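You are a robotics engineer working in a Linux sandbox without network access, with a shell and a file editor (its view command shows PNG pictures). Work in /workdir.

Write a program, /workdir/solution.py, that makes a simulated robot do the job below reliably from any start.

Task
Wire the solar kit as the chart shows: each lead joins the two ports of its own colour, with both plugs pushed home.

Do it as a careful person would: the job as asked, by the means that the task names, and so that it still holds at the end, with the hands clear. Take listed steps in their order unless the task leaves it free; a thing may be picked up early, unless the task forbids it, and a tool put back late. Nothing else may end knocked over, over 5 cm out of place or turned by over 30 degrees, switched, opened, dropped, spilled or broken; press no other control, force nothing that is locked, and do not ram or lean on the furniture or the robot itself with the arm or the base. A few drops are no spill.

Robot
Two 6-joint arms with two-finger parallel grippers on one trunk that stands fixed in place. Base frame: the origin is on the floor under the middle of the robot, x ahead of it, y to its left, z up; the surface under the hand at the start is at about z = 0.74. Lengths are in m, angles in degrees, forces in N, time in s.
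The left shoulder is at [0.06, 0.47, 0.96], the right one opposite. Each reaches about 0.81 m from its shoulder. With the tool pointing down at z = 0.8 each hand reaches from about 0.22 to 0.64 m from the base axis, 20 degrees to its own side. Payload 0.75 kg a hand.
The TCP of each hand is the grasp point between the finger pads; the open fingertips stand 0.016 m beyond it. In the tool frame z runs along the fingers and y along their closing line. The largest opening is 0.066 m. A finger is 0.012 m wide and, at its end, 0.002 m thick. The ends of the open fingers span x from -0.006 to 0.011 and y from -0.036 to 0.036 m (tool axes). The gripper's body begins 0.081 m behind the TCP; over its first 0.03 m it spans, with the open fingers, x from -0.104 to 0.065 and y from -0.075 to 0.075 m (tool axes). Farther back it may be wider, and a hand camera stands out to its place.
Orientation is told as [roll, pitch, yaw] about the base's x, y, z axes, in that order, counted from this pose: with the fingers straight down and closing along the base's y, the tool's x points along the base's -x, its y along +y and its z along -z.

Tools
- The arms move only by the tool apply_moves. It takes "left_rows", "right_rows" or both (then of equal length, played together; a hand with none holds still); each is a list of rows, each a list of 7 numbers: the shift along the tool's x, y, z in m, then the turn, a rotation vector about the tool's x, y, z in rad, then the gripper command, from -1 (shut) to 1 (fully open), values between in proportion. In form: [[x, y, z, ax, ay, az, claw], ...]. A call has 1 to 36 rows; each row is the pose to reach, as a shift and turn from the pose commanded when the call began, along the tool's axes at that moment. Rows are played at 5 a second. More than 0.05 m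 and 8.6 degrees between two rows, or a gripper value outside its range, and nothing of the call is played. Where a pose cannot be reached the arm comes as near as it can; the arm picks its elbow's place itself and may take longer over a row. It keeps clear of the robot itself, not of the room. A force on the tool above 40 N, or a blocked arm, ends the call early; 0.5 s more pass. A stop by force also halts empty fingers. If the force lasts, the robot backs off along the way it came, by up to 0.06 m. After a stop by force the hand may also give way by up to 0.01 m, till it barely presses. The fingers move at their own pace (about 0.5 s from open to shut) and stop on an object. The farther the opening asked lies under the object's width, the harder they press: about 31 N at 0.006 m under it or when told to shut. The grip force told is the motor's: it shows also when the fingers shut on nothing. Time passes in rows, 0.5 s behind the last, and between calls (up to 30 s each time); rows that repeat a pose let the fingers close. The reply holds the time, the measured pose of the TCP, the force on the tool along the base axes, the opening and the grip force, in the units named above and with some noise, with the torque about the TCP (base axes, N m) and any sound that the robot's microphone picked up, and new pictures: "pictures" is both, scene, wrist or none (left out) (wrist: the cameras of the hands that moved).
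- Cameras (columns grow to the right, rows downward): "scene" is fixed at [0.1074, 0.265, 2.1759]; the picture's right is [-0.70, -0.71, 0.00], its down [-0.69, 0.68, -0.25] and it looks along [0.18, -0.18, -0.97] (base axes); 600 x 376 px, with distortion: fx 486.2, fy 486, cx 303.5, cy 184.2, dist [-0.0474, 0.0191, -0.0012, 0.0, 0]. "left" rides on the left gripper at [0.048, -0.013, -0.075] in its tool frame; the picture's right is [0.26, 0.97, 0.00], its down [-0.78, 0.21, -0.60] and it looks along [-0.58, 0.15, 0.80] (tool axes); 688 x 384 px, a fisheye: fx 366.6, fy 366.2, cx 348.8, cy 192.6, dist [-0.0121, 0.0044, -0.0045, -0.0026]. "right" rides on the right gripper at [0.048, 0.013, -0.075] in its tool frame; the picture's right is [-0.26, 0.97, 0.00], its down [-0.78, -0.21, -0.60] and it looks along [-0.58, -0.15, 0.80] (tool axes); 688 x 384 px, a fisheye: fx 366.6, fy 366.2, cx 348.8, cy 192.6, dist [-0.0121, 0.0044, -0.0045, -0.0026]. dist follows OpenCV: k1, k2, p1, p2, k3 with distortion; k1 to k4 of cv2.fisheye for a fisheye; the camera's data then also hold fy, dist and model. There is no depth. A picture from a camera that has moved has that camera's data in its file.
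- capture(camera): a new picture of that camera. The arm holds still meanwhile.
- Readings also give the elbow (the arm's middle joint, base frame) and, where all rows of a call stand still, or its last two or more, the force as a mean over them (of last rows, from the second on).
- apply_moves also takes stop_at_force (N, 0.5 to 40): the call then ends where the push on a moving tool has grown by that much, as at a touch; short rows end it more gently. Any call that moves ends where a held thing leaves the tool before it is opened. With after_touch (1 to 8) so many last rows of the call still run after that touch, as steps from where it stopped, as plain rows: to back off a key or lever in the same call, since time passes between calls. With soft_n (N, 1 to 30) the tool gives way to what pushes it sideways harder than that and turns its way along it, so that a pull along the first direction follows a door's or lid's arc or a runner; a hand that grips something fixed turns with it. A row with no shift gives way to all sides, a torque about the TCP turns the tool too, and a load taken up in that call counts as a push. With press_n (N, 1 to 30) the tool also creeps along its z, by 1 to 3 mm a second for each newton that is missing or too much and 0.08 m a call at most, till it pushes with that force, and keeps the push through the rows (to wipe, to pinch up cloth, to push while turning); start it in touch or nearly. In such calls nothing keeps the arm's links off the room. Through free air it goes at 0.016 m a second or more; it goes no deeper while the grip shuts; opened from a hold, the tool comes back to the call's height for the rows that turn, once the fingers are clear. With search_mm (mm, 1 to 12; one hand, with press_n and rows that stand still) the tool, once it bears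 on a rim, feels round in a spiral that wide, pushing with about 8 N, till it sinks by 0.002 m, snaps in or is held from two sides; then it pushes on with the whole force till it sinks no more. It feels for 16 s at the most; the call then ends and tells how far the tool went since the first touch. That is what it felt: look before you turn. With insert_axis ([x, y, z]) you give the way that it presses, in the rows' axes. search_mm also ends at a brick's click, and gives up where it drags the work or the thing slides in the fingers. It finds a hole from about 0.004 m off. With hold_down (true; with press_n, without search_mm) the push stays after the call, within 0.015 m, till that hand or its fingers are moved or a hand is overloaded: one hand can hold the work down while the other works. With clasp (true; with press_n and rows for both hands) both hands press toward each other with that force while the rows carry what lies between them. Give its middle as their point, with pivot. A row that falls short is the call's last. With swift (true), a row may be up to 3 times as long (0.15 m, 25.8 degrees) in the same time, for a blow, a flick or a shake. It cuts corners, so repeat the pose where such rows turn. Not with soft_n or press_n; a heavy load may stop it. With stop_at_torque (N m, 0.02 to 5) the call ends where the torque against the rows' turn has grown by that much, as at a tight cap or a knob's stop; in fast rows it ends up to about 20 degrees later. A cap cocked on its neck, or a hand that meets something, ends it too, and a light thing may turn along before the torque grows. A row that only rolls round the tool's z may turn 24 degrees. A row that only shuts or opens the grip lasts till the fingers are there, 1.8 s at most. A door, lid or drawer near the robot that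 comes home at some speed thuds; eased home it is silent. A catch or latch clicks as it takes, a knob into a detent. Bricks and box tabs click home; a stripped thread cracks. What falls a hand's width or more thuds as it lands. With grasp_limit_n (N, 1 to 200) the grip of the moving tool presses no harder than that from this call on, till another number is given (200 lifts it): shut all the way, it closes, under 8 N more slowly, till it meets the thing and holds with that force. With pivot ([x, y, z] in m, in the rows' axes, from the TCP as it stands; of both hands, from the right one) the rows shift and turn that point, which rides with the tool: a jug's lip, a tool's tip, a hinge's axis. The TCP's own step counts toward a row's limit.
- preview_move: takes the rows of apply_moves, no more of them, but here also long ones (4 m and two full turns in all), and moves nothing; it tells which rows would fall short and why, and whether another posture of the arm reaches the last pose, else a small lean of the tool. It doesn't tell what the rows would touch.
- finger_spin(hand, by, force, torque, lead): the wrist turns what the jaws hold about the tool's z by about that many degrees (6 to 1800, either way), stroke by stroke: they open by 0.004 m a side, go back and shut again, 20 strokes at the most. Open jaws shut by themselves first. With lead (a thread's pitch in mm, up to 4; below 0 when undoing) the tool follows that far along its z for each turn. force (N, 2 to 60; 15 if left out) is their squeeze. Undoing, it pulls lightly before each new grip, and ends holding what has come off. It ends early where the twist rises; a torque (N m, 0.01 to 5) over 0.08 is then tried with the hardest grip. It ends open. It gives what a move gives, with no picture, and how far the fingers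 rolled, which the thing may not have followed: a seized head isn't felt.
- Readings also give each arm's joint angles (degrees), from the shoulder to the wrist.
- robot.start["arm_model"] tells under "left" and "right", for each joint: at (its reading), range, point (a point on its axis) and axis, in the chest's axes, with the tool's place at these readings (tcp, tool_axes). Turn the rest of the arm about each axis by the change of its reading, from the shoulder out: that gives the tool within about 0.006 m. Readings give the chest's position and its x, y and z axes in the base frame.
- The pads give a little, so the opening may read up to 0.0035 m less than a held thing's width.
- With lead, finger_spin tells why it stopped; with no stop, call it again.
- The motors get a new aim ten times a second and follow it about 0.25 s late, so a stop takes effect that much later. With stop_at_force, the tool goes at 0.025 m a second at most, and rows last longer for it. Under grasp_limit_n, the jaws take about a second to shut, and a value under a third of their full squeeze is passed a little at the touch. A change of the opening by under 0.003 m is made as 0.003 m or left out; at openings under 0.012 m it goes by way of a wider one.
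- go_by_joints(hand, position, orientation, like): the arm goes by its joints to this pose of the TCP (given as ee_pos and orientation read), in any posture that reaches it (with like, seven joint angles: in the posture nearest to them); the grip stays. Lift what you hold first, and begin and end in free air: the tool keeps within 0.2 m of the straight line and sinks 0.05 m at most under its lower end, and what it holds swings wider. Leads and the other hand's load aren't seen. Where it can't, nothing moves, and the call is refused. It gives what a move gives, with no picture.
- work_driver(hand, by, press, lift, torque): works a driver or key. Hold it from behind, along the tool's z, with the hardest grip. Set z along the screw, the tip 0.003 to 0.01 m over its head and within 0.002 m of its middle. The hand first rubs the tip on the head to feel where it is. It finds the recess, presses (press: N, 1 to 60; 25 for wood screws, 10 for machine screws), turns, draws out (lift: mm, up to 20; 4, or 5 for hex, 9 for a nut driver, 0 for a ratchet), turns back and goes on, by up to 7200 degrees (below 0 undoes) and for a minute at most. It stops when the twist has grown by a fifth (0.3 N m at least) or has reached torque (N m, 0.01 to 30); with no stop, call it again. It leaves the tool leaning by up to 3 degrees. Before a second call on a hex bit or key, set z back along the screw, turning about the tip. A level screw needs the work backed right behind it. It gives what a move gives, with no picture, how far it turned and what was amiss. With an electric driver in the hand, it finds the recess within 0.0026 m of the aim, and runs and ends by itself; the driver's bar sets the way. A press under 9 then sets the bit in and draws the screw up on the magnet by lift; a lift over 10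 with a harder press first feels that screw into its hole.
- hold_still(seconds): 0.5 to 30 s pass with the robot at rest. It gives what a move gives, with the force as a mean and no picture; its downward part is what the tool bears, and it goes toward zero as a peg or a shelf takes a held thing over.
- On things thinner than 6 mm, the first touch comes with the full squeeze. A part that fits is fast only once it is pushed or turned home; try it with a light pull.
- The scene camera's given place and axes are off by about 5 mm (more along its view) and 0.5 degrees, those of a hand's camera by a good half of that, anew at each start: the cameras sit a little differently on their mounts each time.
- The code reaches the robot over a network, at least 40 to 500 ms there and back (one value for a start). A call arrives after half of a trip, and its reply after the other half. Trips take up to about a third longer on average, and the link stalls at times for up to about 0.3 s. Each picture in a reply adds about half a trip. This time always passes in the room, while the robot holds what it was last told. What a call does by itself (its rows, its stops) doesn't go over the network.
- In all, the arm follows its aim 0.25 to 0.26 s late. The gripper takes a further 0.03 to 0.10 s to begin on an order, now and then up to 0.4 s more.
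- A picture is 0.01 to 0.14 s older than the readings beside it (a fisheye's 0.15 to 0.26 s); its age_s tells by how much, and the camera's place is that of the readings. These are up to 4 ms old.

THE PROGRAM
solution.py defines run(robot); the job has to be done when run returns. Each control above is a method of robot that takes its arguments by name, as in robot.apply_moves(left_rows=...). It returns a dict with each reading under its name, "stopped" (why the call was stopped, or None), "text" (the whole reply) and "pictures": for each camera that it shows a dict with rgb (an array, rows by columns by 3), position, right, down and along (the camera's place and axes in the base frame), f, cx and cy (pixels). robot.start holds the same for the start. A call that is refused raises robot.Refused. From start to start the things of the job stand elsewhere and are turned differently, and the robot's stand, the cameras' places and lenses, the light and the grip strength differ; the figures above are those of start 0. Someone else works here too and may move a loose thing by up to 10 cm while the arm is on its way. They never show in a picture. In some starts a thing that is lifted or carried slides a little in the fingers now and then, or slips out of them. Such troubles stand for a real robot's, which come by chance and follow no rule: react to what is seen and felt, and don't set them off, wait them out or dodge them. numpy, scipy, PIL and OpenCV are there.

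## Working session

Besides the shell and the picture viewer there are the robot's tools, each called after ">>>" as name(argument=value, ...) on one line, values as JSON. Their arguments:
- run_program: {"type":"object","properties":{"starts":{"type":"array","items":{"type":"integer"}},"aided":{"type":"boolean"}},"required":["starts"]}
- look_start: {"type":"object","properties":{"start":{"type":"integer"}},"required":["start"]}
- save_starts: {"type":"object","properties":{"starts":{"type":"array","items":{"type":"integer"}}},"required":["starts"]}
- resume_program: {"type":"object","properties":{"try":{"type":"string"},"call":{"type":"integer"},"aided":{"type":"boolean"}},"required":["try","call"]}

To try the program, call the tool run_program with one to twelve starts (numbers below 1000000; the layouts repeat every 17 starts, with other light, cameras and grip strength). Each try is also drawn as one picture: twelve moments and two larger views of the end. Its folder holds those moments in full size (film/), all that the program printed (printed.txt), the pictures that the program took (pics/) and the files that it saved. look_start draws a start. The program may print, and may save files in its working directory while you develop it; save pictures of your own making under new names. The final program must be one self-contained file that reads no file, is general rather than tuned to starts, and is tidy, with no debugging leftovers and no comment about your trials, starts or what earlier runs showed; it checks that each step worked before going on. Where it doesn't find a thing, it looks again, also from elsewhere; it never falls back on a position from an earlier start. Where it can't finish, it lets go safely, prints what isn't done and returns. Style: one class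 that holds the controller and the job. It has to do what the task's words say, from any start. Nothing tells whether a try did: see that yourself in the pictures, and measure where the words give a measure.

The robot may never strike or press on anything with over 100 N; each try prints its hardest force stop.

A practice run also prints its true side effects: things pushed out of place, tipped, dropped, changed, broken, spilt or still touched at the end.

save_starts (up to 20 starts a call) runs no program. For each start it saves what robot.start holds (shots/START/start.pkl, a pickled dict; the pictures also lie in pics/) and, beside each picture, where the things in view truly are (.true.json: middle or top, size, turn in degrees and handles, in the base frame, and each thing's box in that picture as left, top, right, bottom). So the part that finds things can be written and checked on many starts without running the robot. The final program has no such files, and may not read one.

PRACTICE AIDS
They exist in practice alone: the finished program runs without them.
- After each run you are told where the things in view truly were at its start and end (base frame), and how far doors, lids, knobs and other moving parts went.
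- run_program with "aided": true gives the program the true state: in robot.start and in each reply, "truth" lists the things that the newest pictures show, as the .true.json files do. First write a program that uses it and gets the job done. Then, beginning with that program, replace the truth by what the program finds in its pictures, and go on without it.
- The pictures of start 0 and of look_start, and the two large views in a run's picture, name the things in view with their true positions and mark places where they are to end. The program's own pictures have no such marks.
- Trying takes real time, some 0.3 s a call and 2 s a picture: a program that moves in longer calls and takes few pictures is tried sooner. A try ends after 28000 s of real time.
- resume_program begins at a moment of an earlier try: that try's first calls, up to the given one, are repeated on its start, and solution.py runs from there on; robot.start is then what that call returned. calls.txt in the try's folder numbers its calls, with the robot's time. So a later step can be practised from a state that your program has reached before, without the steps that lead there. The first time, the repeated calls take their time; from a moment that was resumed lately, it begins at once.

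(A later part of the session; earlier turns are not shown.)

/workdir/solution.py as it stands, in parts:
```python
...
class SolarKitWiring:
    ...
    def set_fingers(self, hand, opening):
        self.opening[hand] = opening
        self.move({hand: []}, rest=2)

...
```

```bash
cd /workdir && cat > dev/show.sh <<'E'
#!/bin/sh
# show.sh RUN FROM TO
awk -v a=$2 -v b=$3 '{n=$1+0; if ($1 ~ /^[0-9]+$/) c=n; if (c>=a && c<=b) print}' /workdir/runs/$1/log.txt | grep -v '^  File\|^    \S\|~~~' | sed -E "s/push ([0-9.]+\([^)]*\) )+([0-9.-]+\([^)]*\) F7)/push \2/; s/'stopped in row [0-9]+ \((left|right) hand\): force/STOP/g; s/'heard: //g; s/  +/ /g" | cut -c1-330
E
chmod +x dev/show.sh; dev/show.sh 014_start2 100 400 | grep -v "fit check\|set_fingers.*op 2[0-9].[0-9] $"; echo; dev/show.sh 014_start4 120 200
```

```text
101 143 scan r [ 458. -260.] red(431,-187,5)1.00/0.00 red(427,-126,5)1.00/0.00 ora(404,-414,-25)1.00/0.00 ora(429,-360,-25)1.00/0.00 blu(446,-288,-21)1.00/0.00 blu(471,-233,-21)1.00/0.00
101 143 PICK right blu(471,-233,-21)1.00/0.00 lean 44 askew [0. 0. 0.] at -4 worth 22.0
103 fit pick blue 1.00 [ 2.6 0.2 -2.1] [-0.3 1.9 -1.8] 
107 153 set_fingers r P[ 469. -232. 759.] miss[ 0.8 -0.5 0.1] F[-7. -7. 6.] op 12.9 
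107 153 INSERT right blue -78 roll 0 worth 12.0
109 fit measure_hold blue 0.88 [ 3.1 -1. -2.9] [-0.2 -1.2 -0.5] true[-3. 6. 2.] yaw+1 tilt90
124 178 push 6.2(-1.1,-0.2) F7:4.1(-1.8,0.6)[14] F12:3.1(-1.6,-0.1)[21] F16:2.5(-1.5,-0.4)[21] F20:-2.2(-1.4,1.6)[24] F23:-2.7(-1.0,3.8)[3][STOP 40 N '] F0:-2.7(-1.1,3.6)[6]
125 fit measure_hold blue 0.84 [-1.7 -0.6 -1.4] [ 1. 10.3 -1.4] true[-3. 7. 4.] yaw+3 tilt77
127 182 DRAW F-12:31.6(30.3,-1.8)[5]
129 fit measure_hold blue 1.00 [-1.1 0.7 -0.4] [-0.2 9.9 -0.6] true[-3. 6. 4.] yaw+3 tilt87
140 201 push 5.7(0.8,0.2) F7:5.1(1.2,-0.2)[16] F12:4.8(1.2,-0.4)[24] F16:4.5(1.3,-0.7)[31] F0:5.1(3.0,0.0)[10]
142 204 DRAW F-12:34.9(28.0,-7.4)[4]
144 fit measure_hold blue 1.00 [-1. -0.3 -0.1] [-0.7 0. -0.2] true[-2. 6. 3.] yaw+2 tilt97
156 225 push 6.3(0.8,-1.7) F7:5.7(1.6,-2.3)[22] F12:5.5(1.6,-2.6)[24] F16:5.3(1.5,-2.8)[26] F20:5.2(1.6,-2.7)[35] F0:6.3(3.5,-3.4)[10]
158 228 DRAW F-12:38.2(26.4,-13.1)[1]
160 fit measure_hold blue 1.00 [-0.2 -0.2 0. ] [-0.5 0.1 -0.2] true[-2. 6. 3.] yaw+2 tilt97
173 251 push 6.4(0.6,2.5) F7:6.0(1.2,1.6)[24] F12:5.7(1.2,1.3)[25] F16:5.6(1.1,1.1)[27] F20:5.4(1.5,0.9)[30] F0:6.4(3.3,1.0)[15]
175 254 DRAW F-12:36.4(28.1,-6.4)[4]
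177 fit measure_hold blue 1.00 [-0.3 0.2 0.2] [-0.4 0.1 0.1] true[-1. 6. 4.] yaw+2 tilt97
189 275 push 6.6(-1.1,0.8) F7:6.4(-0.5,0.2)[18] F12:6.2(-0.6,-0.1)[29] F16:6.0(-0.6,-0.3)[29] F20:5.7(-0.6,-0.6)[36] F0:6.7(0.2,-1.1)[12]
191 278 DRAW F-12:35.6(28.3,-7.7)[4]
193 fit measure_hold blue 0.97 [ 2.4 -0.2 -1.9] [ 0.6 3.4 -0. ] true[-4. 6. 5.] yaw+2 tilt99
205 298 push 6.2(1.9,-0.3) F7:3.7(-0.0,-0.5)[18] F12:3.4(0.1,-0.9)[28] F16:3.2(0.0,-1.0)[27] F20:3.4(-0.1,-1.1)[37] F0:3.9(2.1,0.2)[6]
207 302 DRAW F-12:33.4(28.3,-6.4)[3]
the blue plug did not find its hole
210 305 == ADVANCE blue 1
212 310 scan r [471. -80.] red(422,-177,-13)0.98/0.00 red(429,-127,-7)1.00/0.00 whi(446,44,24)0.94/0.28 blu(451,-286,-45)0.83/0.02 blu(476,-82,8)0.98/0.00 pur(443,100,18)1.00/0.00 pur(432,158,23)0.78/0.38
212 310 PICK right blu(476,-82,8)0.98/0.00 lean 47 askew [0. 0. 0.] at -4 worth 21.6
214 fit pick blue 1.00 [ 1.5 0.2 -2.4] [-0.9 1.7 0.2] 
218 320 set_fingers r P[474. -81. 759.] miss[-0.3 -1.9 0.3] F[-7. -9. 6.] op 12.9 
218 320 INSERT right blue -342 roll 0 worth 12.0
220 fit measure_hold blue 0.84 [ 2.2 -0.9 -3.3] [-0.8 0.3 -1.3] 
231 340 push 6.4(0.0,1.5) F7:4.2(-0.3,2.7)[18] F12:3.9(0.0,2.5)[32] F16:3.8(0.1,2.5)[37] F0:4.0(0.6,2.2)[7]
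233 344 DRAW F-12:17.9(7.6,-9.7)[5]
235 fit measure_hold blue 0.82 [-5.8 0.2 -2.6] [ 0.2 18.5 0. ] 
246 362 push 7.9(1.5,-2.0) F7:7.9(1.4,-2.7)[20] F12:7.8(1.5,-3.0)[27] F16:7.7(1.5,-3.0)[32] F0:7.9(1.8,-3.4)[11]
248 365 DRAW F-12:19.8(5.3,-12.5)[3]
250 fit measure_hold blue 0.74 [ 2.8 -0.6 -0.2] [ 0.2 1.3 -0.2] 
the blue plug sits badly in the fingers
253 371 == ADVANCE blue 2
255 377 scan r [ 449. -313.] red(427,-127,-4)1.00/0.00 red(420,-178,-13)1.00/0.00 ora(404,-413,-25)1.00/0.00 ora(429,-359,-25)1.00/0.00 blu(460,-347,-41)1.00/0.02 blu(480,-323,-9)0.98/0.01
255 377 PICK right blu(480,-323,-9)0.98/0.01 lean 44 askew [0. 0. 0.] at -4 worth 22.0
257 fit pick blue 0.86 [ 0.2 -0.4 -2.6] [-1.1 1.8 -1.3] 
261 388 set_fingers r P[ 477. -323. 759.] miss[-1. 0. -0.2] F[-6. -4. 6.] op 12.9 
261 388 INSERT right blue -77 roll 0 worth 12.0
263 fit measure_hold blue 0.76 [ 5.8 -0.8 -4.9] [-1.9 1.1 -0.5] 
274 409 push 7.1(1.8,0.1) F7:6.8(1.8,-0.3)[25] F12:6.3(2.4,-0.6)[27] F16:5.9(2.5,-0.6)[35] F0:6.9(3.2,-1.1)[14]
276 413 DRAW F-12:38.1(26.4,-10.1)[5]
278 fit measure_hold blue 0.83 [ 1.3 -0.2 -1.3] [-0.7 0.2 -1.1] 
291 435 push 4.9(-0.4,-0.7) F7:3.2(-0.8,-1.2)[20] F12:-0.7(-1.6,1.1)[23] F16:-2.1(-1.2,1.5)[34] F20:-4.7(-1.3,2.1)[35] F23:-12.0(-1.3,4.5)[32] F0:-11.3(-0.8,4.4)[18]
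292 fit measure_hold blue 0.75 [-8.7 -0.6 -1.5] [ 0.6 20.2 -0.6] 
295 441 DRAW F-12:-1.9(-0.8,-0.1)[12] F-20:54.7(50.3,-12.7)[5]
297 fit measure_hold blue 0.92 [-2.3 1.1 -2.5] [ 0.2 -18.1 -1. ] 
something holds the blue plug back
309 460 == ADVANCE blue 3
311 464 scan r [442. -77.] red(428,-127,-8)0.91/0.00 red(421,-177,-11)0.88/0.03 blu(395,-193,-58)0.98/0.17 blu(441,-78,5)1.00/0.00 pur(441,98,19)1.00/0.00 pur(430,156,22)0.79/0.50
311 464 PICK right blu(395,-193,-58)0.98/0.17 lean 47 askew [0. 0. 0.] at -4 worth 21.6
313 fit pick blue 0.96 [ 3.2 -1.1 -4.3] [-3.6 4.5 0.1] 
317 475 set_fingers r P[ 393. -193. 758.] miss[ 0.4 -0.3 0.7] F[-4. -5. 6.] op 12.9 
317 475 INSERT right blue -342 roll 0 worth 12.0
319 fit measure_hold blue 0.85 [-0.2 -1.2 -4.8] [-1.1 -1.5 -1.2] 
330 495 push 5.8(0.1,-0.1) F7:2.7(-1.2,0.1)[15] F12:2.3(-0.7,-0.4)[26] F16:-4.2(-1.3,4.1)[22] F0:-4.5(-0.8,4.3)[13]
331 fit measure_hold blue 0.88 [-3.7 -0.4 2. ] [ 0.1 15.9 -1. ] 
334 500 DRAW F-12:2.2(-1.6,-2.2)[11] F-20:22.3(7.4,-21.6)[4]
336 fit measure_hold blue 1.00 [-1.9 0.2 -2.5] [ 0.2 3.4 -0.5] 
347 517 push 7.1(-0.9,-2.2) F7:7.0(-0.9,-2.4)[19] F12:6.8(-1.0,-2.6)[24] F16:6.7(-0.9,-2.6)[30] F0:7.1(0.6,-2.7)[11]
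349 520 DRAW F-12:19.7(6.0,-11.6)[5]
351 fit measure_hold blue 0.90 [ 0.7 0.1 -1.5] [0.5 1.1 0. ] 
363 539 push 6.1(-0.6,1.3) F7:6.1(-0.2,0.4)[24] F12:5.9(-0.1,0.2)[28] F16:5.8(-0.1,0.2)[31] F20:4.4(0.1,1.1)[36] F0:4.3(0.6,1.1)[9]
365 542 DRAW F-12:15.8(5.7,-11.5)[6]
367 fit measure_hold blue 0.97 [ 0.4 -0.8 0.8] [-0.5 0.2 0.3] 
382 564 push 6.5(1.0,1.1) F7:4.1(-0.1,1.2)[10] F12:3.7(0.0,0.9)[25] F16:3.6(0.0,0.8)[34] F20:2.9(-0.1,0.8)[33] F23:-0.0(0.2,2.8)[32] F0:-2.6(-0.3,3.0)[3]
Traceback (most recent call last):
cv2.error: OpenCV(4.12.0) /io/opencv/modules/imgproc/src/imgwarp.cpp:1703: error: (-215:Assertion failed) !_map1.empty() in function 'remap'


383 564 CAL 106 [533.2 0. 776.5] -0.12 yel380/5 red272/4 whi180/2 yel103/5 red66/13 whi30/11 ora-6/10 gre-42/4 blu-78/4 pur-114/3 ora-181/14 gre-261/11 blu-343/13 pur-416/7
Fri Jan 1 21:36:55 2027 cpu 32 wired 2

121 fit check yellow 0.96 [-2.5 -0.2 0.1] [-1.7 0.2 -0.5] true[-7. -4. 0.] yaw+1 tilt87
121 171 STARTED yellow
122 171 == ADVANCE yellow 0
122 171 AGAIN yellow
124 fit check yellow 0.92 [-2.2 -0.2 -0. ] [-1. 0.2 -0.5] true[-7. -4. 0.] yaw+1 tilt87
128 180 set_fingers l P[520. 389. 795.] miss[-1. 0. 0.2] F[-10. 2. 5.] op 12.8 
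133 187 push F7:1.9(-0.2,-0.4)[23] F12:1.6(-0.4,-0.5)[25] F16:0.7(-0.5,-0.3)[29] F20:-0.0(-0.7,-0.3)[31][snap'] F0:0.0(-0.2,-0.3)[13]
134 188 set_fingers l P[522. 389. 794.] miss[ 0. -0.9 0.1] F[-5. 2. 6.] op 24.8 
136 fit check yellow 0.92 [-1.1 0.2 0.1] [-1.7 0.2 -0.3] true[-6. -4. 0.] yaw-0 tilt87
136 190 WIRED yellow
137 190 == ADVANCE blue 0
139 193 scan r [ 476. -230.] red(439,-166,-3)1.00/0.00 red(443,-106,-3)1.00/0.00 whi(497,-1,5)0.95/0.08 blu(484,-260,6)0.93/0.00 blu(468,-201,10)0.96/0.00
139 193 PICK right blu(468,-201,10)0.96/0.00 lean 44 askew [0. 0. 0.] at -4 worth 22.0
141 fit pick blue 1.00 [ 3.9 0.4 -1.3] [-1.9 0.6 0.4] 
145 204 set_fingers r P[ 468. -202. 760.] miss[-0.2 0.7 -0.8] F[-6. -4. 4.] op 12.8 
145 204 INSERT right blue -67 roll 0 worth 12.0
147 fit measure_hold blue 0.71 [-0.4 -0.5 0. ] [-0.5 -0.4 1.1] 
160 227 push 6.1(-0.8,-0.4) F7:3.8(-0.9,0.0)[20] F12:3.1(0.1,-0.2)[24] F16:1.3(0.4,-0.3)[25] F20:0.1(0.8,-0.6)[33] F23:-2.7(0.6,-0.4)[30][snap'] F0:-3.6(-0.8,-0.5)[12]
161 228 set_fingers r P[530. -67. 796.] miss[-1.2 1.6 -0.3] F[ -7. -10. 4.] op 24.8 
163 fit check blue 0.77 [ 0.7 0.1 -0.1] [-0.3 0.2 -1. ] 
163 230 WIRED blue
164 230 == ADVANCE blue 0
166 233 scan r [ 484. -260.] red(439,-166,-2)1.00/0.00 red(442,-106,-3)1.00/0.00 whi(497,-1,4)1.00/0.01 whi(495,-63,8)0.76/0.24 blu(485,-255,-29)1.00/0.00
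166 233 PICK right blu(485,-255,-29)1.00/0.00 lean 47 askew [0. 0. 0.] at -4 worth 21.6
168 fit pick blue 1.00 [ 4.8 -0.8 -1.2] [-0.9 -0. -1.4] true[ 30. 185. 37.] yaw+29 tilt89
172 244 set_fingers r P[ 486. -255. 760.] miss[-0.7 -0.5 -0.8] F[-4. -4. 5.] op 12.8 
172 244 INSERT right blue -332 roll 0 worth 12.0
Traceback (most recent call last):
cv2.error: OpenCV(4.12.0) /io/opencv/modules/imgproc/src/imgwarp.cpp:1703: error: (-215:Assertion failed) !_map1.empty() in function 'remap'


174 248 CAL 100 [543.4 0. 782.9] 0.49 yel389/9 red281/9 whi189/6 yel113/8 red77/9 whi41/5 ora5/3 gre-31/4 blu-67/7 pur-102/9 ora-170/5 gre-250/6 blu-332/12 pur-407/8
Fri Jan 1 21:26:42 2027 cpu 23 wired 3
```

```bash
cd /workdir && grep -h CAL runs/014_start*/log.txt | cut -c1-60; dev/show.sh 014_start1 50 1200 | grep -v "fit check\|set_fingers.*op [12][0-9].[0-9] $\|fit pick\|ADVANCE\| scan " | sed -E 's/true\[[^]]*\] yaw[^ ]* //; s/ askew.*worth/ w/' | cut -c1-230
```

```text
 42    63 CAL 86 [526.5   0.  782.1] 0.16 yel386/8 red278/8 
781  1300 CAL 102 [525.6   0.  782.1] 0.21 yel386/8 red279/8
 21    28 CAL 48 [536.9   0.  782.1] -0.07 yel384/4 red276/4
1130  1812 CAL 65 [536.9   0.  782.2] -0.10 yel384/4 red276/
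 21    29 CAL 52 [533.3   0.  780.9] -0.24 yel381/4 red272/4
383   564 CAL 106 [533.2   0.  776.5] -0.12 yel380/5 red272/
 42    57 CAL 93 [543.9   0.  782.7] 0.46 yel389/8 red281/9 
174   248 CAL 100 [543.4   0.  782.9] 0.49 yel389/9 red281/9
 21    28 CAL 50 [537.    0.  781.9] 0.60 yel390/4 red282/5 
1090  1665 CAL 96 [537.    0.  781.7] 0.59 yel390/5 red282/7
 21    28 CAL 46 [528.1   0.  782. ] -0.09 yel383/4 red275/4
854  1396 CAL 59 [528.1   0.  781.9] -0.16 yel383/5 red275/4
 54 78 push 8.1(-0.7,-0.5) F7:6.1(0.8,0.5)[16] F12:4.1(0.8,0.4)[25] F16:2.1(0.8,0.6)[27] F20:-0.5(1.0,0.4)[28][snap'] F0:-0.5(1.2,0.3)[10]
 57 82 WIRED yellow
 60 87 PICK left yel(445,192,-34)1.00/0.00 lean 44 w 18.4
 66 98 INSERT left yellow 107 roll 0 worth 12.0
 68 fit measure_hold yellow 0.90 [ 0.7 0.4 -0.1] [-0.3 0.3 -1.2] tilt90
 80 119 push 7.1(-1.7,-0.5) F7:6.4(-1.2,-0.6)[17] F12:4.2(-0.1,-0.3)[16] F16:2.9(-0.3,0.0)[22] F20:-0.6(-0.2,-0.1)[30][snap'] F0:-1.1(-0.2,-0.0)[9]
 83 123 WIRED yellow
 87 129 PICK right blu(405,-243,12)1.00/0.00 lean 44 w 22.0
 93 140 INSERT right blue -73 roll 0 worth 12.0
 95 fit measure_hold blue 0.90 [ 0.1 -1.6 -1.2] [-1.1 0.2 -2.7] tilt90
106 161 push 7.4(-0.3,-0.2) F7:5.4(-0.7,0.4)[14] F12:5.1(-0.9,-0.0)[27] F16:5.0(-0.9,-0.1)[24] F0:4.7(-1.1,-0.7)[8]
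108 164 DRAW F-12:37.9(28.7,-8.6)[3]
110 fit measure_hold blue 0.75 [-1.4 -0.3 -0.3] [-1.2 4.4 -0.3] tilt91
121 182 push 7.4(2.2,0.5) F7:7.5(2.7,0.1)[25] F12:7.4(2.9,0.1)[26] F16:7.3(2.8,-0.1)[39] F0:7.6(5.2,-0.2)[7]
123 186 DRAW F-12:40.4(27.1,-10.6)[5]
125 fit measure_hold blue 0.82 [1.5 0.2 0.4] [-0.1 -5.5 0.3] tilt95
140 210 push 6.5(-0.5,1.1) F7:4.4(-1.2,-0.1)[21] F12:4.0(-1.3,-0.3)[25] F16:2.0(-1.5,-0.8)[23] F20:1.5(-1.4,-0.8)[29] F23:0.3(-1.7,-0.3)[28] F26:0.1(-1.5,-0.2)[34] F0:-0.1(-1.7,-0.2)[14]
141 fit measure_hold blue 0.85 [-0.8 -0.2 0.4] [0.4 1.8 0.1] tilt87
144 214 STARTED blue
145 214 AGAIN blue
156 230 push F7:1.8(0.7,-0.1)[21] F12:1.6(0.7,-0.1)[25] F16:0.7(0.5,-0.1)[18] F20:-1.0(0.7,-0.2)[32][snap'] F0:-1.1(0.5,-0.2)[15]
159 235 WIRED blue
162 238 PICK right blu(380,-304,-42)0.98/0.00 lean 47 w 21.6
168 248 INSERT right blue -339 roll 0 worth 11.3
170 fit measure_hold blue 0.95 [-1.9 -2.1 -4.6] [-0.5 16.2 -2.8] tilt88
180 266 push 5.7(1.4,0.6) F7:4.4(0.4,0.7)[20] F12:4.2(0.6,0.4)[36] F0:4.5(1.8,-2.3)[8]
182 269 DRAW F-12:14.9(11.0,-7.5)[6]
184 fit measure_hold blue 0.87 [ 2. -0.2 -0.7] [ 0.3 2.5 -0.3] tilt89
193 282 push 5.7(-0.5,0.8) F7:1.5(-1.7,3.2)[9] F0:3.2(-1.1,-0.1)[3]
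194 fit measure_hold blue 0.65 [ 1. 0.3 -2.6] [ 0.4 6.8 -0.4] tilt109
197 287 DRAW F-12:13.9(7.6,-10.1)[6] F-20:34.7(13.4,-18.6)[6]
199 fit measure_hold blue 0.87 [-3.1 0.4 6.2] [ -0.8 -26. 1. ] tilt90
210 305 push 5.0(-0.1,-0.9) F7:2.5(-1.0,-1.5)[18] F12:-0.3(-1.4,-1.5)[21] F16:-4.3(-1.6,-2.0)[23][snap'] F0:-4.4(-1.5,-2.2)[16]
213 309 WIRED blue
216 314 PICK left whi(488,21,-23)1.00/0.00 lean 44 w 22.0
223 328 INSERT left white 184 roll 0 worth 12.0
225 fit measure_hold white 0.85 [0.5 0.9 0.1] [-0.2 0.2 -0. ] tilt90
237 349 push 8.0(-0.7,-0.5) F7:7.8(-0.7,-0.7)[15] F12:4.4(0.7,0.2)[13] F16:2.5(0.7,0.1)[25] F20:-0.3(0.7,0.6)[27][snap'] F0:-0.3(0.7,0.5)[9]
240 352 WIRED white
244 359 PICK left whi(465,-32,-34)1.00/0.00 lean 44 w 22.0
251 373 INSERT left white 35 roll 0 worth 12.0
253 fit measure_hold white 0.84 [0.4 0.5 0.1] [0.6 0.9 0.3] tilt90
264 393 push 7.9(-1.2,-0.2) F7:5.0(0.1,-0.1)[23] F12:3.4(0.2,0.1)[21] F16:0.4(0.4,-0.0)[26][snap'] F0:-0.0(0.3,-0.1)[24]
267 396 WIRED white
270 398 PICK right ora(422,-371,-7)1.00/0.00 lean 40 w 20.8
276 409 INSERT right orange -176 roll 0 worth 12.0
279 fit measure_hold orange 0.82 [ 1.6 -0.5 0.1] [ 0.4 -0.6 0.1] tilt90
291 434 push 7.5(0.3,-1.0) F7:5.6(-0.0,-0.3)[14] F12:4.0(0.5,0.2)[23] F16:2.4(0.5,0.1)[32] F20:-0.4(0.4,0.3)[30][snap'] F0:-1.1(0.3,0.1)[12]
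294 437 WIRED orange
297 441 PICK right ora(417,-422,-56)1.00/0.02 lean 44 w 20.3
303 452 INSERT right orange -1 roll 10 worth 10.0
305 fit measure_hold orange 0.87 [ 1.2 -0.9 -0.8] [ 0.6 -1.1 -0.1] tilt90
317 476 push 7.2(-0.6,-0.6) F7:5.1(-0.8,-0.0)[13] F12:2.7(-0.3,-0.2)[25] F16:-0.3(-0.2,-0.5)[28] F20:-2.4(-0.0,-0.6)[31][snap'] F0:-2.3(-0.1,-0.6)[21]
320 479 WIRED orange
325 487 PICK right red(481,-131,25)1.00/0.00 lean 44 w 10.0
331 499 LAY right [380. 20.] 0
333 fit measure_hold red 0.77 [ 7.1 -1.3 -0.6] [-1. -1.1 -0.7] tilt90
340 513 PICK left red(378,34,56)1.00/0.00 lean 40 w 11.3
347 526 INSERT left red 276 roll 0 worth 12.0
349 fit measure_hold red 0.88 [2.2 1.2 0.6] [-0.5 -0.2 -0.7] tilt90
360 546 push 7.3(-0.9,-0.0) F7:4.3(0.9,0.1)[10] F12:2.6(0.9,-0.1)[24] F16:-1.1(1.1,0.1)[23][snap'] F0:-1.4(1.1,-0.2)[21]
363 549 WIRED red
369 559 PICK left red(424,-124,-92)0.93/0.13 lean 47 w 13.0
376 573 INSERT left red 71 roll 0 worth 12.0
377 578 travel l P[402. 28. 860.] miss[ 39.7 43.5 -66.5] F[-1. 1. -3.] op 12.9 [STOP 40 N ']
the left hand was stopped on its way
379 584 set_fingers l P[360. 23. 783.] miss[-20. 4.8 -15.7] F[ 0. 0. -1.] op 24.8 ["left hand out of reach, approached as far as the arm can: row 1 (row 1: the arm can't take"]
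382 586 travel l P[344. 41. 820.] miss[-49.8 -35.7 96.8] F[-3. 9. 2.] op 35.3 [STOP 48 N ']
the left hand was stopped on its way
383 586 FREE red
394 602 DRAW F-12:0.4(-0.5,0.0)[14] F-20:1.5(-0.4,-0.8)[20] F-27:3.3(-0.1,-1.2)[28] F-33:50.6(-26.4,-34.7)[2][pop']
395 609 TOW left 530 [376.3 524.9 865.7] -0
395 609 INSERT left red 276 roll 0 worth 12.0
397 fit measure_hold red 0.79 [1.7 0.7 0.3] [-0.6 -7.8 -0.5] tilt98
the red plug sits badly in the fingers
405 629 PICK left red(319,127,-93)1.00/0.30 lean 44 w 22.0
411 641 INSERT left red 71 roll 0 worth 12.0
413 fit measure_hold red 0.84 [ 1.8 0.8 -0.4] [ 0.3 0.6 -0.3] tilt89
426 667 push 6.6(-0.7,0.5) F7:2.7(1.5,-0.4)[18] F12:-1.1(1.2,-0.4)[26] F16:-2.7(0.9,-0.4)[32][snap'] F0:-2.7(1.1,-0.7)[8]
429 670 WIRED red
434 677 PICK left red(264,247,66)0.98/0.00 lean -44 w 7.0
440 689 LAY left [340. 290.] 40
442 fit measure_hold red 0.79 [ 0.6 -0.3 -0.8] [-0.7 0.4 0.5] tilt90
449 706 PICK left red(344,290,44)0.98/0.00 lean 40 w 21.4
455 716 INSERT left red 276 roll 0 worth 12.0
457 fit measure_hold red 0.87 [-0.3 1. -0. ] [ 0.1 -3.4 0.9] tilt93
the red plug sits badly in the fingers
463 730 PICK left red(387,274,24)0.92/0.10 lean 44 w 22.0
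469 741 INSERT left red 276 roll 0 worth 12.0
471 fit measure_hold red 0.84 [0.5 0.7 3. ] [-0.9 -1.8 -1.6] tilt92
482 759 push 6.8(-0.7,-0.1) F7:3.8(0.2,1.0)[15] F12:0.7(0.3,0.6)[24] F16:-2.6(0.2,0.9)[30][snap'] F0:-2.6(0.5,0.8)[14]
485 762 WIRED red
490 770 PICK left pur(390,116,-9)0.87/0.38 lean 44 w 10.0
496 781 LAY left [380. -90.] -20
499 fit measure_hold purple 0.90 [-0.3 0.9 -0.2] [-0.1 -0.2 1.3] 
507 800 PICK right pur(378,-88,-22)1.00/0.00 lean 44 w 20.5
515 819 TOW right -509 [ 368.1 -508.1 866.1] 0
515 819 INSERT right purple -412 roll -10 worth 10.5
517 fit measure_hold purple 0.73 [ 0. -1. -1.3] [ 0.2 -0.6 -0.4] 
530 844 push 6.3(0.5,0.4) F7:4.5(0.1,0.3)[18] F12:2.6(-0.1,-0.3)[19] F16:1.1(-0.3,-0.5)[25] F20:-1.0(-0.2,-0.0)[32] F23:-3.1(-0.1,0.0)[37][snap'] F0:-3.6(-0.3,-0.0)[13]
533 848 WIRED purple
538 855 PICK right pur(312,-165,85)0.96/0.00 lean 44 w 22.0
544 868 INSERT right purple -109 roll 0 worth 12.0
546 fit measure_hold purple 0.75 [ 1.4 -0.9 -1.3] [-0.1 -0.9 -0.2] 
557 891 push 6.3(-0.1,-0.9) F7:4.4(-0.6,-0.2)[20] F12:0.7(-0.3,-0.6)[22] F16:-2.4(-0.4,-0.7)[23][snap'] F0:-3.2(-0.2,-0.8)[16]
560 895 WIRED purple
565 902 PICK left gre(472,414,-6)0.98/0.00 lean 44 w 2.7
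573 924 TOW left -200 [ 331.2 -198.6 867.6] -60
573 924 LAY left [ 340. -135.] -40
577 fit measure_hold green 0.88 [ 0.9 1.7 -0.6] [-0.8 -0.7 2.2] tilt89
588 958 PICK right gre(336,-132,-39)1.00/0.00 lean 40 w 21.4
596 976 TOW right -437 [ 374.1 -435.4 869.1] -30
596 976 INSERT right green -256 roll 0 worth 12.0
598 fit measure_hold green 0.92 [-3.2 -1.1 1.1] [ -1.2 -11.6 -1.6] tilt103
the green plug sits badly in the fingers
604 990 PICK right gre(378,-259,14)0.93/0.28 lean 35 w 20.5
610 1001 INSERT right green -37 roll 0 worth 12.0
612 fit measure_hold green 0.94 [-2.4 -0.8 4.7] [ -0.3 -15.9 -0.8] tilt107
624 1024 push 6.8(1.0,-0.5) F7:6.1(1.1,-0.3)[30] F12:6.1(1.0,-0.4)[25] F16:5.6(0.9,-0.8)[26] F0:4.2(0.2,-2.0)[19]
626 1027 DRAW F-12:40.2(24.0,-16.8)[4]
628 fit measure_hold green 0.90 [-0.2 -0.4 -0.9] [ 0.2 -1.7 -0.3] tilt91
639 1046 push 7.4(-0.5,0.2) F7:6.9(-0.9,0.3)[25] F12:6.1(-0.5,-0.9)[33] F16:6.0(-0.5,-0.9)[22] F0:5.8(0.0,-2.2)[16]
641 1050 DRAW F-12:47.9(22.7,-22.8)[3]
643 fit measure_hold green 0.92 [-0.5 0.2 0.8] [-0.1 1.6 -0.1] tilt90
655 1071 push 7.7(1.6,1.1) F7:7.6(1.9,1.0)[25] F12:7.7(1.9,0.9)[34] F16:7.5(2.0,0.8)[17] F20:7.3(2.0,0.8)[22] F0:7.1(1.6,-0.5)[19]
657 1074 DRAW F-12:45.9(23.2,-19.2)[7]
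659 fit measure_hold green 0.95 [ 0.3 0.3 -0.6] [ 0.2 -2. -0.2] tilt92
672 1096 push 6.7(0.3,-1.6) F7:5.8(0.3,-1.5)[27] F12:5.6(0.4,-1.7)[34] F16:5.5(0.3,-1.7)[17] F20:5.4(0.3,-1.8)[32] F0:3.3(0.0,-2.5)[15]
673 fit measure_hold green 0.91 [-1.9 -0.1 1.6] [-0.2 0.9 -0.1] tilt91
676 1102 DRAW F-12:5.2(-0.0,-1.6)[16] F-20:66.9(27.3,-33.9)[3]
678 fit measure_hold green 0.93 [ 1.1 -0.4 -0.8] [-0.1 0.2 -0. ] tilt92
690 1123 push 7.6(-0.9,-0.2) F7:7.6(-1.1,0.3)[27] F12:7.2(-1.1,-0.4)[33] F16:6.7(-1.1,-0.6)[22] F20:6.7(-1.1,-0.6)[38] F0:6.3(-1.4,-2.8)[12]
692 1126 DRAW F-12:48.1(24.4,-17.7)[11]
694 fit measure_hold green 0.90 [ 1. 0.3 -0.8] [ 0.3 -1.4 0.1] tilt92
706 1147 push 7.0(-1.2,0.7) F7:6.9(-1.1,0.6)[15] F12:6.9(-1.0,0.5)[16] F16:6.8(-1.0,0.5)[22] F20:6.9(-1.0,0.5)[38] F0:6.0(-0.2,-0.7)[5]
708 1151 DRAW F-12:45.8(23.5,-19.7)[4]
the green plug did not find its hole
714 1160 PICK right gre(369,-127,-42)1.00/0.00 lean 44 w 22.0
720 1170 INSERT right green -256 roll 0 worth 12.0
722 fit measure_hold green 0.80 [-1.9 -1.2 1.3] [ -0.3 -11.2 -1.2] tilt101
the green plug sits badly in the fingers
730 1188 PICK right gre(369,-257,-38)1.00/0.14 lean 44 w 22.0
738 1207 TOW right -656 [ 370.9 -528.2 869.4] -0
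738 1207 INSERT right green -37 roll 0 worth 12.0
740 fit measure_hold green 0.95 [-5.7 -1.5 1.3] [ -1.4 -15.2 -1.7] tilt107
753 1233 push 7.9(0.2,-0.1) F7:5.5(-1.0,0.5)[9] F12:5.4(-0.9,0.3)[30] F16:5.4(-0.8,0.2)[20] F0:4.8(-1.9,-1.6)[1]
755 1236 DRAW F-12:41.3(24.0,-14.8)[5]
757 fit measure_hold green 0.89 [-1.3 0.5 0. ] [ 0.4 -0.3 0.1] tilt92
769 1256 push 7.1(-1.4,0.5) F7:6.6(-1.0,0.0)[17] F12:6.5(-0.9,-0.1)[28] F16:6.0(-0.4,-0.6)[30] F0:5.1(-0.5,-1.8)[1]
771 1260 DRAW F-12:40.0(24.1,-14.2)[5]
773 fit measure_hold green 0.85 [-0.1 -0.3 0.2] [-0. -0.1 -0.1] tilt91
784 1279 push 7.0(2.1,-1.2) F7:6.9(1.9,-1.3)[26] F12:6.8(2.0,-1.3)[27] F16:6.8(2.0,-1.4)[37] F0:6.3(1.1,-3.2)[3]
786 1283 DRAW F-12:42.4(22.1,-18.8)[5]
788 fit measure_hold green 0.90 [-0.2 0.1 0.1] [-0. 0.1 -0.2] tilt91
798 1300 push 7.2(2.1,1.4) F7:7.2(2.3,1.3)[21] F12:7.0(2.3,1.1)[36] F0:7.3(4.4,0.9)[12]
800 1304 DRAW F-12:42.4(23.5,-15.6)[6]
802 fit measure_hold green 0.84 [ 0.5 -0. -0.1] [-0.1 -0.8 0.4] tilt91
815 1324 push 6.4(0.3,-2.9) F7:3.7(-0.5,-2.2)[13] F12:2.5(-0.4,-2.0)[29] F16:1.8(-0.4,-1.9)[33] F20:-0.6(-0.4,-1.9)[36] F23:-0.6(-0.4,-2.1)[10][STOP 40 N '] F0:-0.7(-0.3,-2.3)[9]
816 fit measure_hold green 0.81 [ 0.8 -0.2 -0. ] [ 0.1 -8.9 1.7] tilt90
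820 1331 DRAW F-12:-0.1(-0.5,0.4)[11] F-20:0.0(-0.5,0.4)[17] F-27:69.6(34.1,-33.5)[3]
822 fit measure_hold green 0.86 [-0.3 0. -1.1] [ 0.7 1.5 -1. ] tilt87
835 1353 push 6.6(0.7,1.2) F7:6.5(1.1,1.0)[25] F12:6.4(1.1,1.1)[34] F16:6.4(1.1,1.0)[16] F20:6.2(1.2,0.9)[27] F23:6.4(1.1,0.9)[38] F0:5.8(0.2,-1.4)[3]
837 1356 DRAW F-12:42.1(22.8,-16.8)[7]
the green plug did not find its hole
843 1365 PICK right gre(397,-72,97)0.59/0.00 lean 44 w 22.0
849 1377 INSERT right green -256 roll 0 worth 12.0
851 fit measure_hold green 0.41 [ 4.8 -0.7 -2.7] [ 0. 23.8 0.5] tilt78
the green plug has slipped
859 1399 PICK right gre(394,-238,67)1.00/0.20 lean 40 w 19.7
the green plug is not squarely in the fingers
873 1427 PICK right gre(434,-59,32)0.84/0.00 lean 44 w 22.0
879 1438 INSERT right green -37 roll 0 worth 12.0
881 fit measure_hold green 1.00 [-1.4 -2.1 2.8] [-0.9 14.3 -2.4] tilt72
892 1458 push 7.0(0.1,-0.6) F7:6.9(0.3,-0.7)[15] F12:6.8(0.3,-0.8)[28] F16:6.7(0.3,-0.8)[38] F0:7.1(1.8,-0.4)[9]
894 1462 DRAW F-12:39.2(23.6,-10.9)[6]
896 fit measure_hold green 0.93 [0.1 0.6 0.3] [-0.4 -1.2 -0.5] tilt86
909 1483 push 6.9(0.0,0.5) F7:6.6(0.7,0.2)[17] F12:6.7(0.6,0.2)[24] F16:6.7(0.5,0.1)[20] F0:7.0(0.8,0.2)[7]
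911 1486 DRAW F-12:38.1(23.4,-7.9)[6]
913 fit measure_hold green 0.93 [-0.2 0. 0.3] [ 0.5 -0.1 -0.1] tilt85
924 1505 push 6.8(-1.0,0.3) F7:6.7(-0.5,0.0)[25] F12:6.8(-0.3,-0.0)[26] F16:6.7(-0.2,-0.1)[36] F0:6.9(0.1,0.1)[9]
926 1509 DRAW F-12:35.4(24.9,-6.6)[4]
928 fit measure_hold green 0.93 [ 0.4 0.2 -0.1] [-0.3 -0.2 -0. ] tilt85
940 1528 push 6.6(3.3,-0.2) F7:6.4(3.8,-0.3)[18] F12:6.6(4.0,-0.4)[20] F16:6.5(4.0,-0.4)[25] F20:6.9(4.3,-0.7)[2][STOP 40 N '] F0:6.9(4.3,-0.7)[10]
942 1531 DRAW F-12:39.2(23.2,-13.3)[6]
944 fit measure_hold green 0.89 [ 0.1 -0.5 -0.1] [-0.3 0.5 0. ] tilt85
956 1551 push 7.5(0.0,-2.8) F7:6.4(0.2,-2.2)[12] F12:6.3(0.3,-2.2)[27] F16:6.3(0.3,-2.3)[36] F0:6.8(0.9,-2.0)[11]
958 1555 DRAW F-12:38.3(23.3,-11.1)[4]
960 fit measure_hold green 0.95 [ 0. 0.2 -0. ] [ 0.1 -0.2 -0.2] tilt85
972 1575 push 6.4(1.7,2.9) F7:6.4(2.4,2.4)[33] F12:6.4(3.3,2.1)[26] F16:6.3(3.3,2.1)[32] F20:6.2(3.3,2.0)[34] F0:6.5(4.2,1.7)[16]
974 1578 DRAW F-12:36.4(23.0,-10.8)[6]
the green plug did not find its hole
979 1586 PICK right gre(465,-37,9)0.76/0.20 lean 44 w 22.0
985 1596 INSERT right green -256 roll 0 worth 12.0
987 fit measure_hold green 0.84 [ 0.5 -1.5 4.4] [-1.1 12.2 1. ] tilt72
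998 1615 push 11.7(1.6,-3.4) F7:12.1(2.8,-5.1)[16] F12:12.1(2.8,-5.0)[22] F16:11.9(2.9,-5.1)[28] F0:12.1(5.4,-8.5)[14]
1000 1618 DRAW F-12:26.4(11.7,-17.5)[6]
1002 fit measure_hold green 0.87 [ 4.7 1.5 -0.6] [ 1. -4.7 1.1] tilt94
1013 1635 push 6.6(1.5,0.7) F7:4.1(2.5,0.4)[15] F12:1.6(2.4,0.2)[26] F16:-1.7(2.2,0.3)[27][snap'] F0:-1.9(2.2,0.2)[14]
1016 1639 WIRED green
1046 1681 PICK right gre(347,-248,107)1.00/0.17 lean 35 w 9.2
1052 1692 INSERT right green -37 roll 0 worth 12.0
1054 fit measure_hold green 0.83 [-6.4 -2.1 -1.8] [-0.1 25.7 -0.9] tilt87
1065 1716 push 10.2(4.8,-1.6) F7:10.2(4.8,-1.8)[15] F12:10.3(4.8,-1.5)[27] F16:10.2(4.8,-1.5)[25] F0:10.3(4.8,-1.4)[9]
1067 1719 DRAW F-12:40.2(18.4,-15.9)[8]
1069 fit measure_hold green 0.74 [5. 1.1 5.6] [ -0.3 -22.9 0.8] tilt113
1080 1739 push 6.9(1.4,-0.5) F7:5.7(1.2,-0.5)[24] F12:2.5(-0.1,-0.9)[26] F16:2.2(-0.2,-1.0)[35] F0:1.8(-0.1,-1.0)[25]
1081 fit measure_hold green 0.67 [-1.4 0.8 1.2] [ 0.1 -2.7 2.6] tilt90
1084 1743 STARTED green
1085 1743 AGAIN green
1096 1759 push F7:3.2(0.5,-0.1)[26] F12:3.2(0.5,-0.1)[16] F16:3.0(0.6,-0.1)[31] F20:-0.2(0.6,0.3)[34][snap'] F0:-0.5(0.6,0.2)[20]
1099 1763 WIRED green
All leads are wired.
1130 1812 CAL 65 [536.9 0. 782.2] -0.10 yel384/4 red276/4 whi184/2 yel107/5 red71/7 whi35/7 ora-1/5 gre-37/4 blu-73/3 pur-109/3 ora-176/4 gre-256/6 blu-338/7 pur-412/4
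Fri Jan 1 22:18:13 2027 cpu 85 wired 14
```

```bash
cd /workdir && grep -l search_mm dev/*.py runs/*/solution.py; cat > dev/brief.sh <<'E'
#!/bin/sh
# brief.sh RUN FROM TO : one line per step, pushes shortened
/workdir/dev/show.sh $1 ${2:-0} ${3:-9999} | grep -v "fit check\|set_fingers.*op [12][0-9].[0-9] $\|fit pick\|ADVANCE\| scan \|DRAW F-12:[^ ]*$" | sed -E 's/true\[[^]]*\] yaw[^ ]* //; s/ askew.*worth/ w/; s/ roll .*//; s/fit measure_hold [a-z]*/hold/; s/push ([^ ]*) .* (F[1-9][0-9]*:[^ ]*( 40 N .\])?) F0.*/push \1 \2/' | cut -c1-150
E
chmod +x dev/brief.sh; dev/brief.sh 014_start5
```

```text
dev/x1.py
dev/x_exp_v1.py
runs/005_start3/solution.py
runs/008_start3/solution.py
Fri Jan 1 21:19:49 2027
 21 28 CAL 50 [537. 0. 781.9] 0.60 yel390/4 red282/5 whi190/2 yel113/4 red77/3 whi41/4 ora5/2 gre-31/3 blu-67/4 pur-103/4 ora-170/2 gre-250/3 blu-332/
 34 46 PICK left yel(416,228,-7)1.00/0.00 lean 44 w 22.0
 40 57 INSERT left yellow 113
 42 hold 0.81 [1. 0.5 0.1] [-1.1 -1. -0.8] tilt90
 53 76 push 7.2(-1.8,-0.2) F16:-1.2(-0.1,0.0)[28][snap']
 56 80 WIRED yellow
 59 83 PICK left yel(430,283,39)1.00/0.00 lean 44 w 20.5
 65 94 INSERT left yellow 390
 67 hold 0.77 [ 1.2 0.6 -0.2] [-0.8 -1.6 -0.1] tilt90
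 78 112 push 6.2(-0.8,-0.4) F16:-1.5(-0.0,0.5)[23][snap']
 81 116 WIRED yellow
 84 119 PICK right blu(444,-230,14)1.00/0.00 lean 44 w 22.0
 90 130 INSERT right blue -67
 92 hold 0.82 [-8.9 -1.7 -2.6] [ 0.4 19.4 -1. ] 
the blue plug sits badly in the fingers
100 148 PICK right blu(378,-71,30)1.00/0.08 lean 44 w 22.0
106 158 INSERT right blue -332
108 hold 0.85 [-10.3 -1.9 -2.3] [ 0.6 20.4 -1.6] tilt96
the blue plug sits badly in the fingers
114 175 PICK right blu(399,-291,19)0.98/0.00 lean 35 w 20.6
120 186 INSERT right blue -67
122 hold 0.81 [ 2. -0. -0.7] [-1.7 -2.3 0.3] 
133 208 push 6.1(0.2,0.2) F16:4.1(-0.1,-0.2)[32]
137 hold 0.86 [ 0. -0.5 -0.6] [-1. 0.2 -0. ] 
148 230 push 6.3(-1.1,-0.4) F16:3.9(-0.1,-0.9)[36]
152 hold 0.84 [-0.2 0.2 -0.1] [-0.8 -0.3 -0.1] 
165 253 push 6.3(1.7,-0.7) F23:-4.1(0.5,-1.1)[38][snap']
168 256 WIRED blue
173 262 PICK right blu(368,-195,-79)1.00/0.00 lean 44 w 22.0
179 273 INSERT right blue -332
181 hold 0.70 [-0.3 -0.7 -0.5] [-0.4 1. 0.9] 
195 296 push 6.7(-0.0,0.7) F26:-2.4(-0.6,2.7)[6][STOP 40 N ']
196 hold 0.97 [-2.8 -0.6 1. ] [-0.6 11.1 -4.7] 
199 300 DRAW F-12:1.6(-3.2,0.9)[18] F-20:28.2(5.9,-25.4)[4]
201 hold 0.95 [-1.3 -0.2 -1.4] [-0.4 3.5 -0.6] 
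212 317 push 7.2(1.0,-2.1) F16:6.8(1.9,-3.1)[31]
216 hold 0.98 [ 0.6 -0. 0.2] [-0.1 -1.2 -0.8] 
227 336 push 6.7(-0.5,-0.6) F16:6.2(-0.1,-1.4)[34]
231 hold 0.98 [ 0.3 -0.2 0.3] [ 0.3 -0.2 -0. ] 
243 357 push 6.3(1.3,-0.2) F20:5.8(2.5,-1.1)[36]
247 hold 1.00 [0.1 0.2 0.2] [ 0.4 -0.6 0.1] 
262 380 push 6.4(-0.6,0.1) F29:-0.5(-3.2,0.5)[8][STOP 40 N ']
263 hold 0.90 [-0.4 -0.1 2.2] [ 0.5 0.1 -0.2] 
268 385 STARTED blue
269 385 AGAIN blue
a blue plug has come out
no loose blue plug was found
318 462 FREE blue
334 489 WIRED blue
the blue plug would not come out
no loose blue plug was found
no loose blue plug was found
424 628 PICK left whi(454,32,15)1.00/0.00 lean 44 w 22.0
430 637 INSERT left white 190
432 hold 0.80 [ 1.1 0.5 -0.8] [0.3 0. 0.1] tilt90
444 658 push 7.2(-0.8,-0.9) F20:-1.2(0.3,0.0)[32][snap']
447 661 WIRED white
450 666 PICK left whi(472,-7,-29)1.00/0.00 lean 44 w 22.0
456 676 INSERT left white 41
458 hold 0.83 [1.4 0.4 0.1] [-0.9 -0. 0.3] tilt91
469 696 push 8.3(-1.3,-1.2) F16:-0.5(0.4,0.0)[26][snap']
472 700 WIRED white
476 706 PICK left red(416,-76,-25)1.00/0.00 lean 44 w 22.0
484 726 TOW left 477 [371.3 476.4 868.5] 30
484 726 INSERT left red 282
486 hold 0.96 [-0.8 0.8 -1.2] [ 0.6 -0.8 1.2] tilt90
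499 745 push 6.9(-0.5,-0.3) F23:-0.2(0.6,1.0)[4][STOP 40 N ']
500 hold 0.77 [-2.1 -0.1 1. ] [-0.1 6.4 -0.8] tilt83
504 hold 0.88 [ 1.3 -0.2 -0.4] [-0.4 0.1 0. ] tilt90
517 769 push 6.6(0.3,0.8) F23:-2.3(0.4,0.4)[34][snap']
520 772 WIRED red
523 777 PICK left red(376,79,-49)0.80/0.23 lean 44 w 18.4
529 788 INSERT left red 77
531 hold 0.98 [1.1 1.4 5.3] [-1. 10.8 1.8] tilt87
542 809 push 7.0(-0.7,-0.1) F16:6.8(-3.0,-0.2)[21]
546 hold 1.00 [-1.1 0.2 0.3] [0.5 0. 0.6] tilt98
557 830 push 7.9(-0.9,-0.1) F16:7.6(-1.0,-0.4)[27]
561 hold 1.00 [ 0.5 -0.3 -0.3] [-0.2 0. -0.1] tilt98
573 854 push 7.5(-1.0,0.2) F20:7.1(-1.1,-0.0)[33]
577 hold 1.00 [-1.1 0. -1.6] [ 0.4 1. -0.1] tilt102
589 877 push 7.9(-0.1,-0.5) F20:7.5(-0.2,-0.8)[36]
593 hold 1.00 [ 0.6 -0.2 0.2] [-0.1 0.2 0.2] tilt103
606 901 push 7.4(0.1,-0.1) F23:6.9(-0.2,-0.2)[36]
610 hold 0.96 [ 0.3 0.1 -0.1] [ 0. -0.1 -0.1] tilt103
622 924 push 7.1(0.8,0.7) F20:6.8(0.7,-0.1)[34]
the red plug did not find its hole
629 934 PICK left red(472,73,-31)1.00/0.00 lean 47 w 21.6
635 945 INSERT left red 77
637 hold 0.97 [ 0.2 0.9 -1.7] [-0.1 16.4 1.4] tilt84
649 966 push 6.6(0.1,1.2) F16:5.5(-1.3,0.6)[31]
653 hold 0.91 [-1.1 -0. -0.5] [0.2 1.7 0.5] tilt101
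664 987 push 7.2(-1.0,-0.8) F16:6.5(-1.7,-1.5)[24]
668 hold 0.88 [-0.3 -0.1 2.6] [ 0.3 -12.4 -0.2] tilt102
681 1012 push 7.4(-0.6,-0.5) F16:-0.7(1.1,-0.5)[18][snap']
684 1016 WIRED red
687 1018 PICK right ora(434,-344,12)1.00/0.00 lean 40 w 17.8
693 1029 INSERT right orange -170
696 hold 0.90 [ 2.3 -0.2 -1. ] [-0.9 -0. -1.3] tilt90
707 1052 push 5.6(0.6,-0.3) F16:-1.7(-0.1,-0.6)[24][snap']
710 1056 WIRED orange
713 1059 PICK right ora(451,-393,-44)1.00/0.00 lean 44 w 19.8
719 1070 INSERT right orange 5
721 hold 0.90 [ 1.2 -0.5 -0.9] [-0.6 -0.5 -0.2] tilt90
733 1093 push 6.1(0.6,0.3) F20:-3.0(-0.3,-0.0)[31][snap']
736 1097 WIRED orange
740 1104 PICK right pur(446,111,21)0.90/0.11 lean 47 w 10.2
748 1120 travel r P[423. 43. 814.] miss[ -56.2 -546.6 70.7] F[-2. -3. -2.] op 13.1 [STOP 40 N ']
the right hand was stopped on its way
749 1122 give_up r P[430. 16. 802.] miss[-70.4 27.4 -35.4] F[ 5. 5. -4.] op 13.1 [STOP 40 N ']
759 1140 PICK left pur(427,159,29)0.92/0.45 lean 44 w 10.0
765 1150 LAY left [380. -30.] 0
767 hold 0.40 [-0.4 5.2 -3. ] [ 0.3 11.6 2.4] 
the purple plug has slipped
773 1163 PICK right pur(432,14,7)0.90/0.22 lean 44 w 20.5
780 1177 INSERT right purple -406
781 1179 travel r P[437. -10. 819.] miss[ 9.7 -394.9 -24.3] F[ 8. 7. -4.] op 13.8 [STOP 40 N ']
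the right hand was stopped on its way
782 1180 give_up r P[436. -19. 808.] miss[-55.7 9. -41.3] F[ 9. 6. -4.] op 13.6 [STOP 40 N ']
789 1193 PICK right pur(406,47,171)0.60/0.46 lean -44 w 0.8
795 1202 LAY right [ 340. -270.] -40
796 1205 travel r P[405. 21. 839.] miss[ -67.9 -289.3 -39.6] F[ 8. 11. -2.] op 12.9 [STOP 40 N ']
the right hand was stopped on its way
797 1207 give_up r P[397. 18. 817.] miss[-57. 3.7 -50.4] F[ 5. 3. -3.] op 12.9 [STOP 40 N ']
799 1209 let_go r P[402. 10. 834.] miss[-42.3 11. 25.1] F[ 3. -0. -1.] op 28.1 [STOP 40 N ']
801 1213 travel r P[414. -7. 871.] miss[-83.4 33.6 46.2] F[10. 11. -6.] op 66.0 [STOP 69 N ']
the right hand was stopped on its way
803 1215 travel r P[398. -4. 871.] miss[-67.8 30.6 46.3] F[4. 4. 4.] op 66.0 [pop', STOP 47 N ']
the right hand was stopped on its way
808 1219 PICK right pur(430,-7,-11)0.85/0.33 lean 44 w 20.5
815 1237 travel r P[ 360. -502. 876.] miss[ 5. -1.6 8. ] F[ 1. -2. -5.] op 12.8 [thud']
815 1237 TOW right -503 [ 364.9 -501.5 862. ] -0
815 1237 INSERT right purple -406
817 hold 0.84 [ 5. -0.7 -1.3] [-1.5 -0. -0.6] 
831 1261 push 6.4(-0.7,-1.3) F26:-0.3(-0.8,1.9)[5][STOP 40 N ']
832 hold 0.74 [-0.6 0.4 1.8] [-1.2 -9.9 0.8] 
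835 1266 DRAW F-12:13.7(4.6,-9.2)[3] F-20:39.5(5.5,-25.5)[5]
837 hold 0.89 [ 0.5 -0.2 -0.6] [-0.2 1.9 -1. ] 
848 1284 push 6.6(0.4,0.5) F16:4.4(-0.3,-0.4)[29]
849 hold 0.84 [-4.5 0.6 1.1] [-0.8 7. -1.3] 
853 hold 0.83 [ 2.7 -0.5 -0.6] [-1.5 -0.6 0.5] 
866 1307 push 7.1(-0.8,0.1) F23:0.6(-1.3,2.7)[7][STOP 40 N ']
867 hold 0.79 [-1.3 0.1 1.6] [-0.8 -8.3 0.9] 
870 1313 DRAW F-12:13.9(1.2,-12.5)[2] F-20:40.8(4.5,-28.9)[5]
872 hold 0.92 [ 1.1 0.2 -0.2] [-0.1 -4.1 -1.6] 
the purple plug sits badly in the fingers
882 1334 PICK right pur(389,-405,16)1.00/0.00 lean 30 w 16.3
889 1350 TOW right -806 [ 367.6 -526.5 865.1] 0
889 1350 INSERT right purple -103
891 hold 0.91 [ 2.8 -0.2 -2.5] [-0.9 5.9 -0.2] 
904 1372 push 6.9(-0.7,-0.5) F16:6.1(-0.2,-0.2)[25]
908 hold 0.85 [ 0.9 -0.2 -0.1] [-0.2 -1.3 -0.3] 
919 1393 push 6.7(1.5,0.2) F16:4.3(0.2,-0.4)[27]
920 hold 0.76 [-1.7 0.3 0.9] [-0.6 1.3 -0.3] 
924 hold 0.87 [ 0.9 0.2 -0.4] [-0.8 -0.5 0.4] 
936 1416 push 6.9(0.8,1.2) F20:6.3(1.4,0.5)[24]
940 hold 0.83 [ 0.4 -0.4 -0.8] [-0.8 -1.4 -0.1] 
952 1438 push 6.5(0.2,0.8) F20:5.3(0.7,-0.0)[32]
956 hold 0.87 [-0.2 -0. 0.6] [-0.5 0.4 0.1] 
968 1461 push 6.6(1.1,-1.7) F20:-1.7(0.1,-0.2)[28][snap']
971 1465 WIRED purple
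974 1468 PICK right pur(463,-120,95)0.90/0.27 lean 47 w 16.4
980 1480 INSERT right purple -406
983 hold 0.80 [ 7.6 -0.3 -3.5] [-0.1 20.6 -2.1] 
the purple plug sits badly in the fingers
991 1504 PICK left gre(440,384,26)0.95/0.00 lean 44 w 10.0
999 1524 TOW left -200 [ 330.9 -196.4 862.2] -60
999 1524 LAY left [ 340. -135.] -40
1003 hold 0.86 [ 1.7 1.6 -1.1] [-0.6 -1.5 -0.3] tilt90
1014 1557 PICK right gre(342,-130,-55)0.98/0.00 lean 44 w 22.0
1022 1576 TOW right -431 [ 368.1 -432.1 865.9] 0
1022 1576 INSERT right green -250
1024 hold 0.92 [-0.9 -1.4 0.5] [-0.9 13.8 -3.8] tilt81
1035 1593 push 6.0(-0.4,0.3) F16:4.7(-0.2,-0.6)[34]
1039 hold 0.97 [-0.3 -0.4 -0.3] [-0.8 0.3 -0.9] tilt95
1050 1613 push 6.3(0.9,-0.4) F16:5.1(2.0,-1.2)[32]
1054 hold 0.90 [0.3 0.5 1.3] [ 0.2 -6.1 -0.5] tilt95
1067 1635 push 6.0(0.5,0.2) F16:4.4(0.6,-0.6)[36]
1071 hold 0.89 [ 0.5 -0.2 -1.9] [ 0.3 8.9 -0.1] tilt90
1083 1656 push 6.5(-1.7,-1.5) F20:3.9(-1.0,-1.4)[1][STOP 40 N ']
1087 hold 0.78 [-0.9 -0.2 -0.4] [ 1.1 11.6 -0.2] tilt99
the green plug sits badly in the fingers
Traceback (most recent call last):
<run_path>._Abort

1090 1665 CAL 96 [537. 0. 781.7] 0.59 yel390/5 red282/7 whi190/2 yel113/4 red77/7 whi41/7 ora5/6 gre-31/8 blu-67/5 pur-103/7 ora-170/8 gre-250/9 blu-3
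Fri Jan 1 22:09:42 2027 cpu 90 wired 10
```

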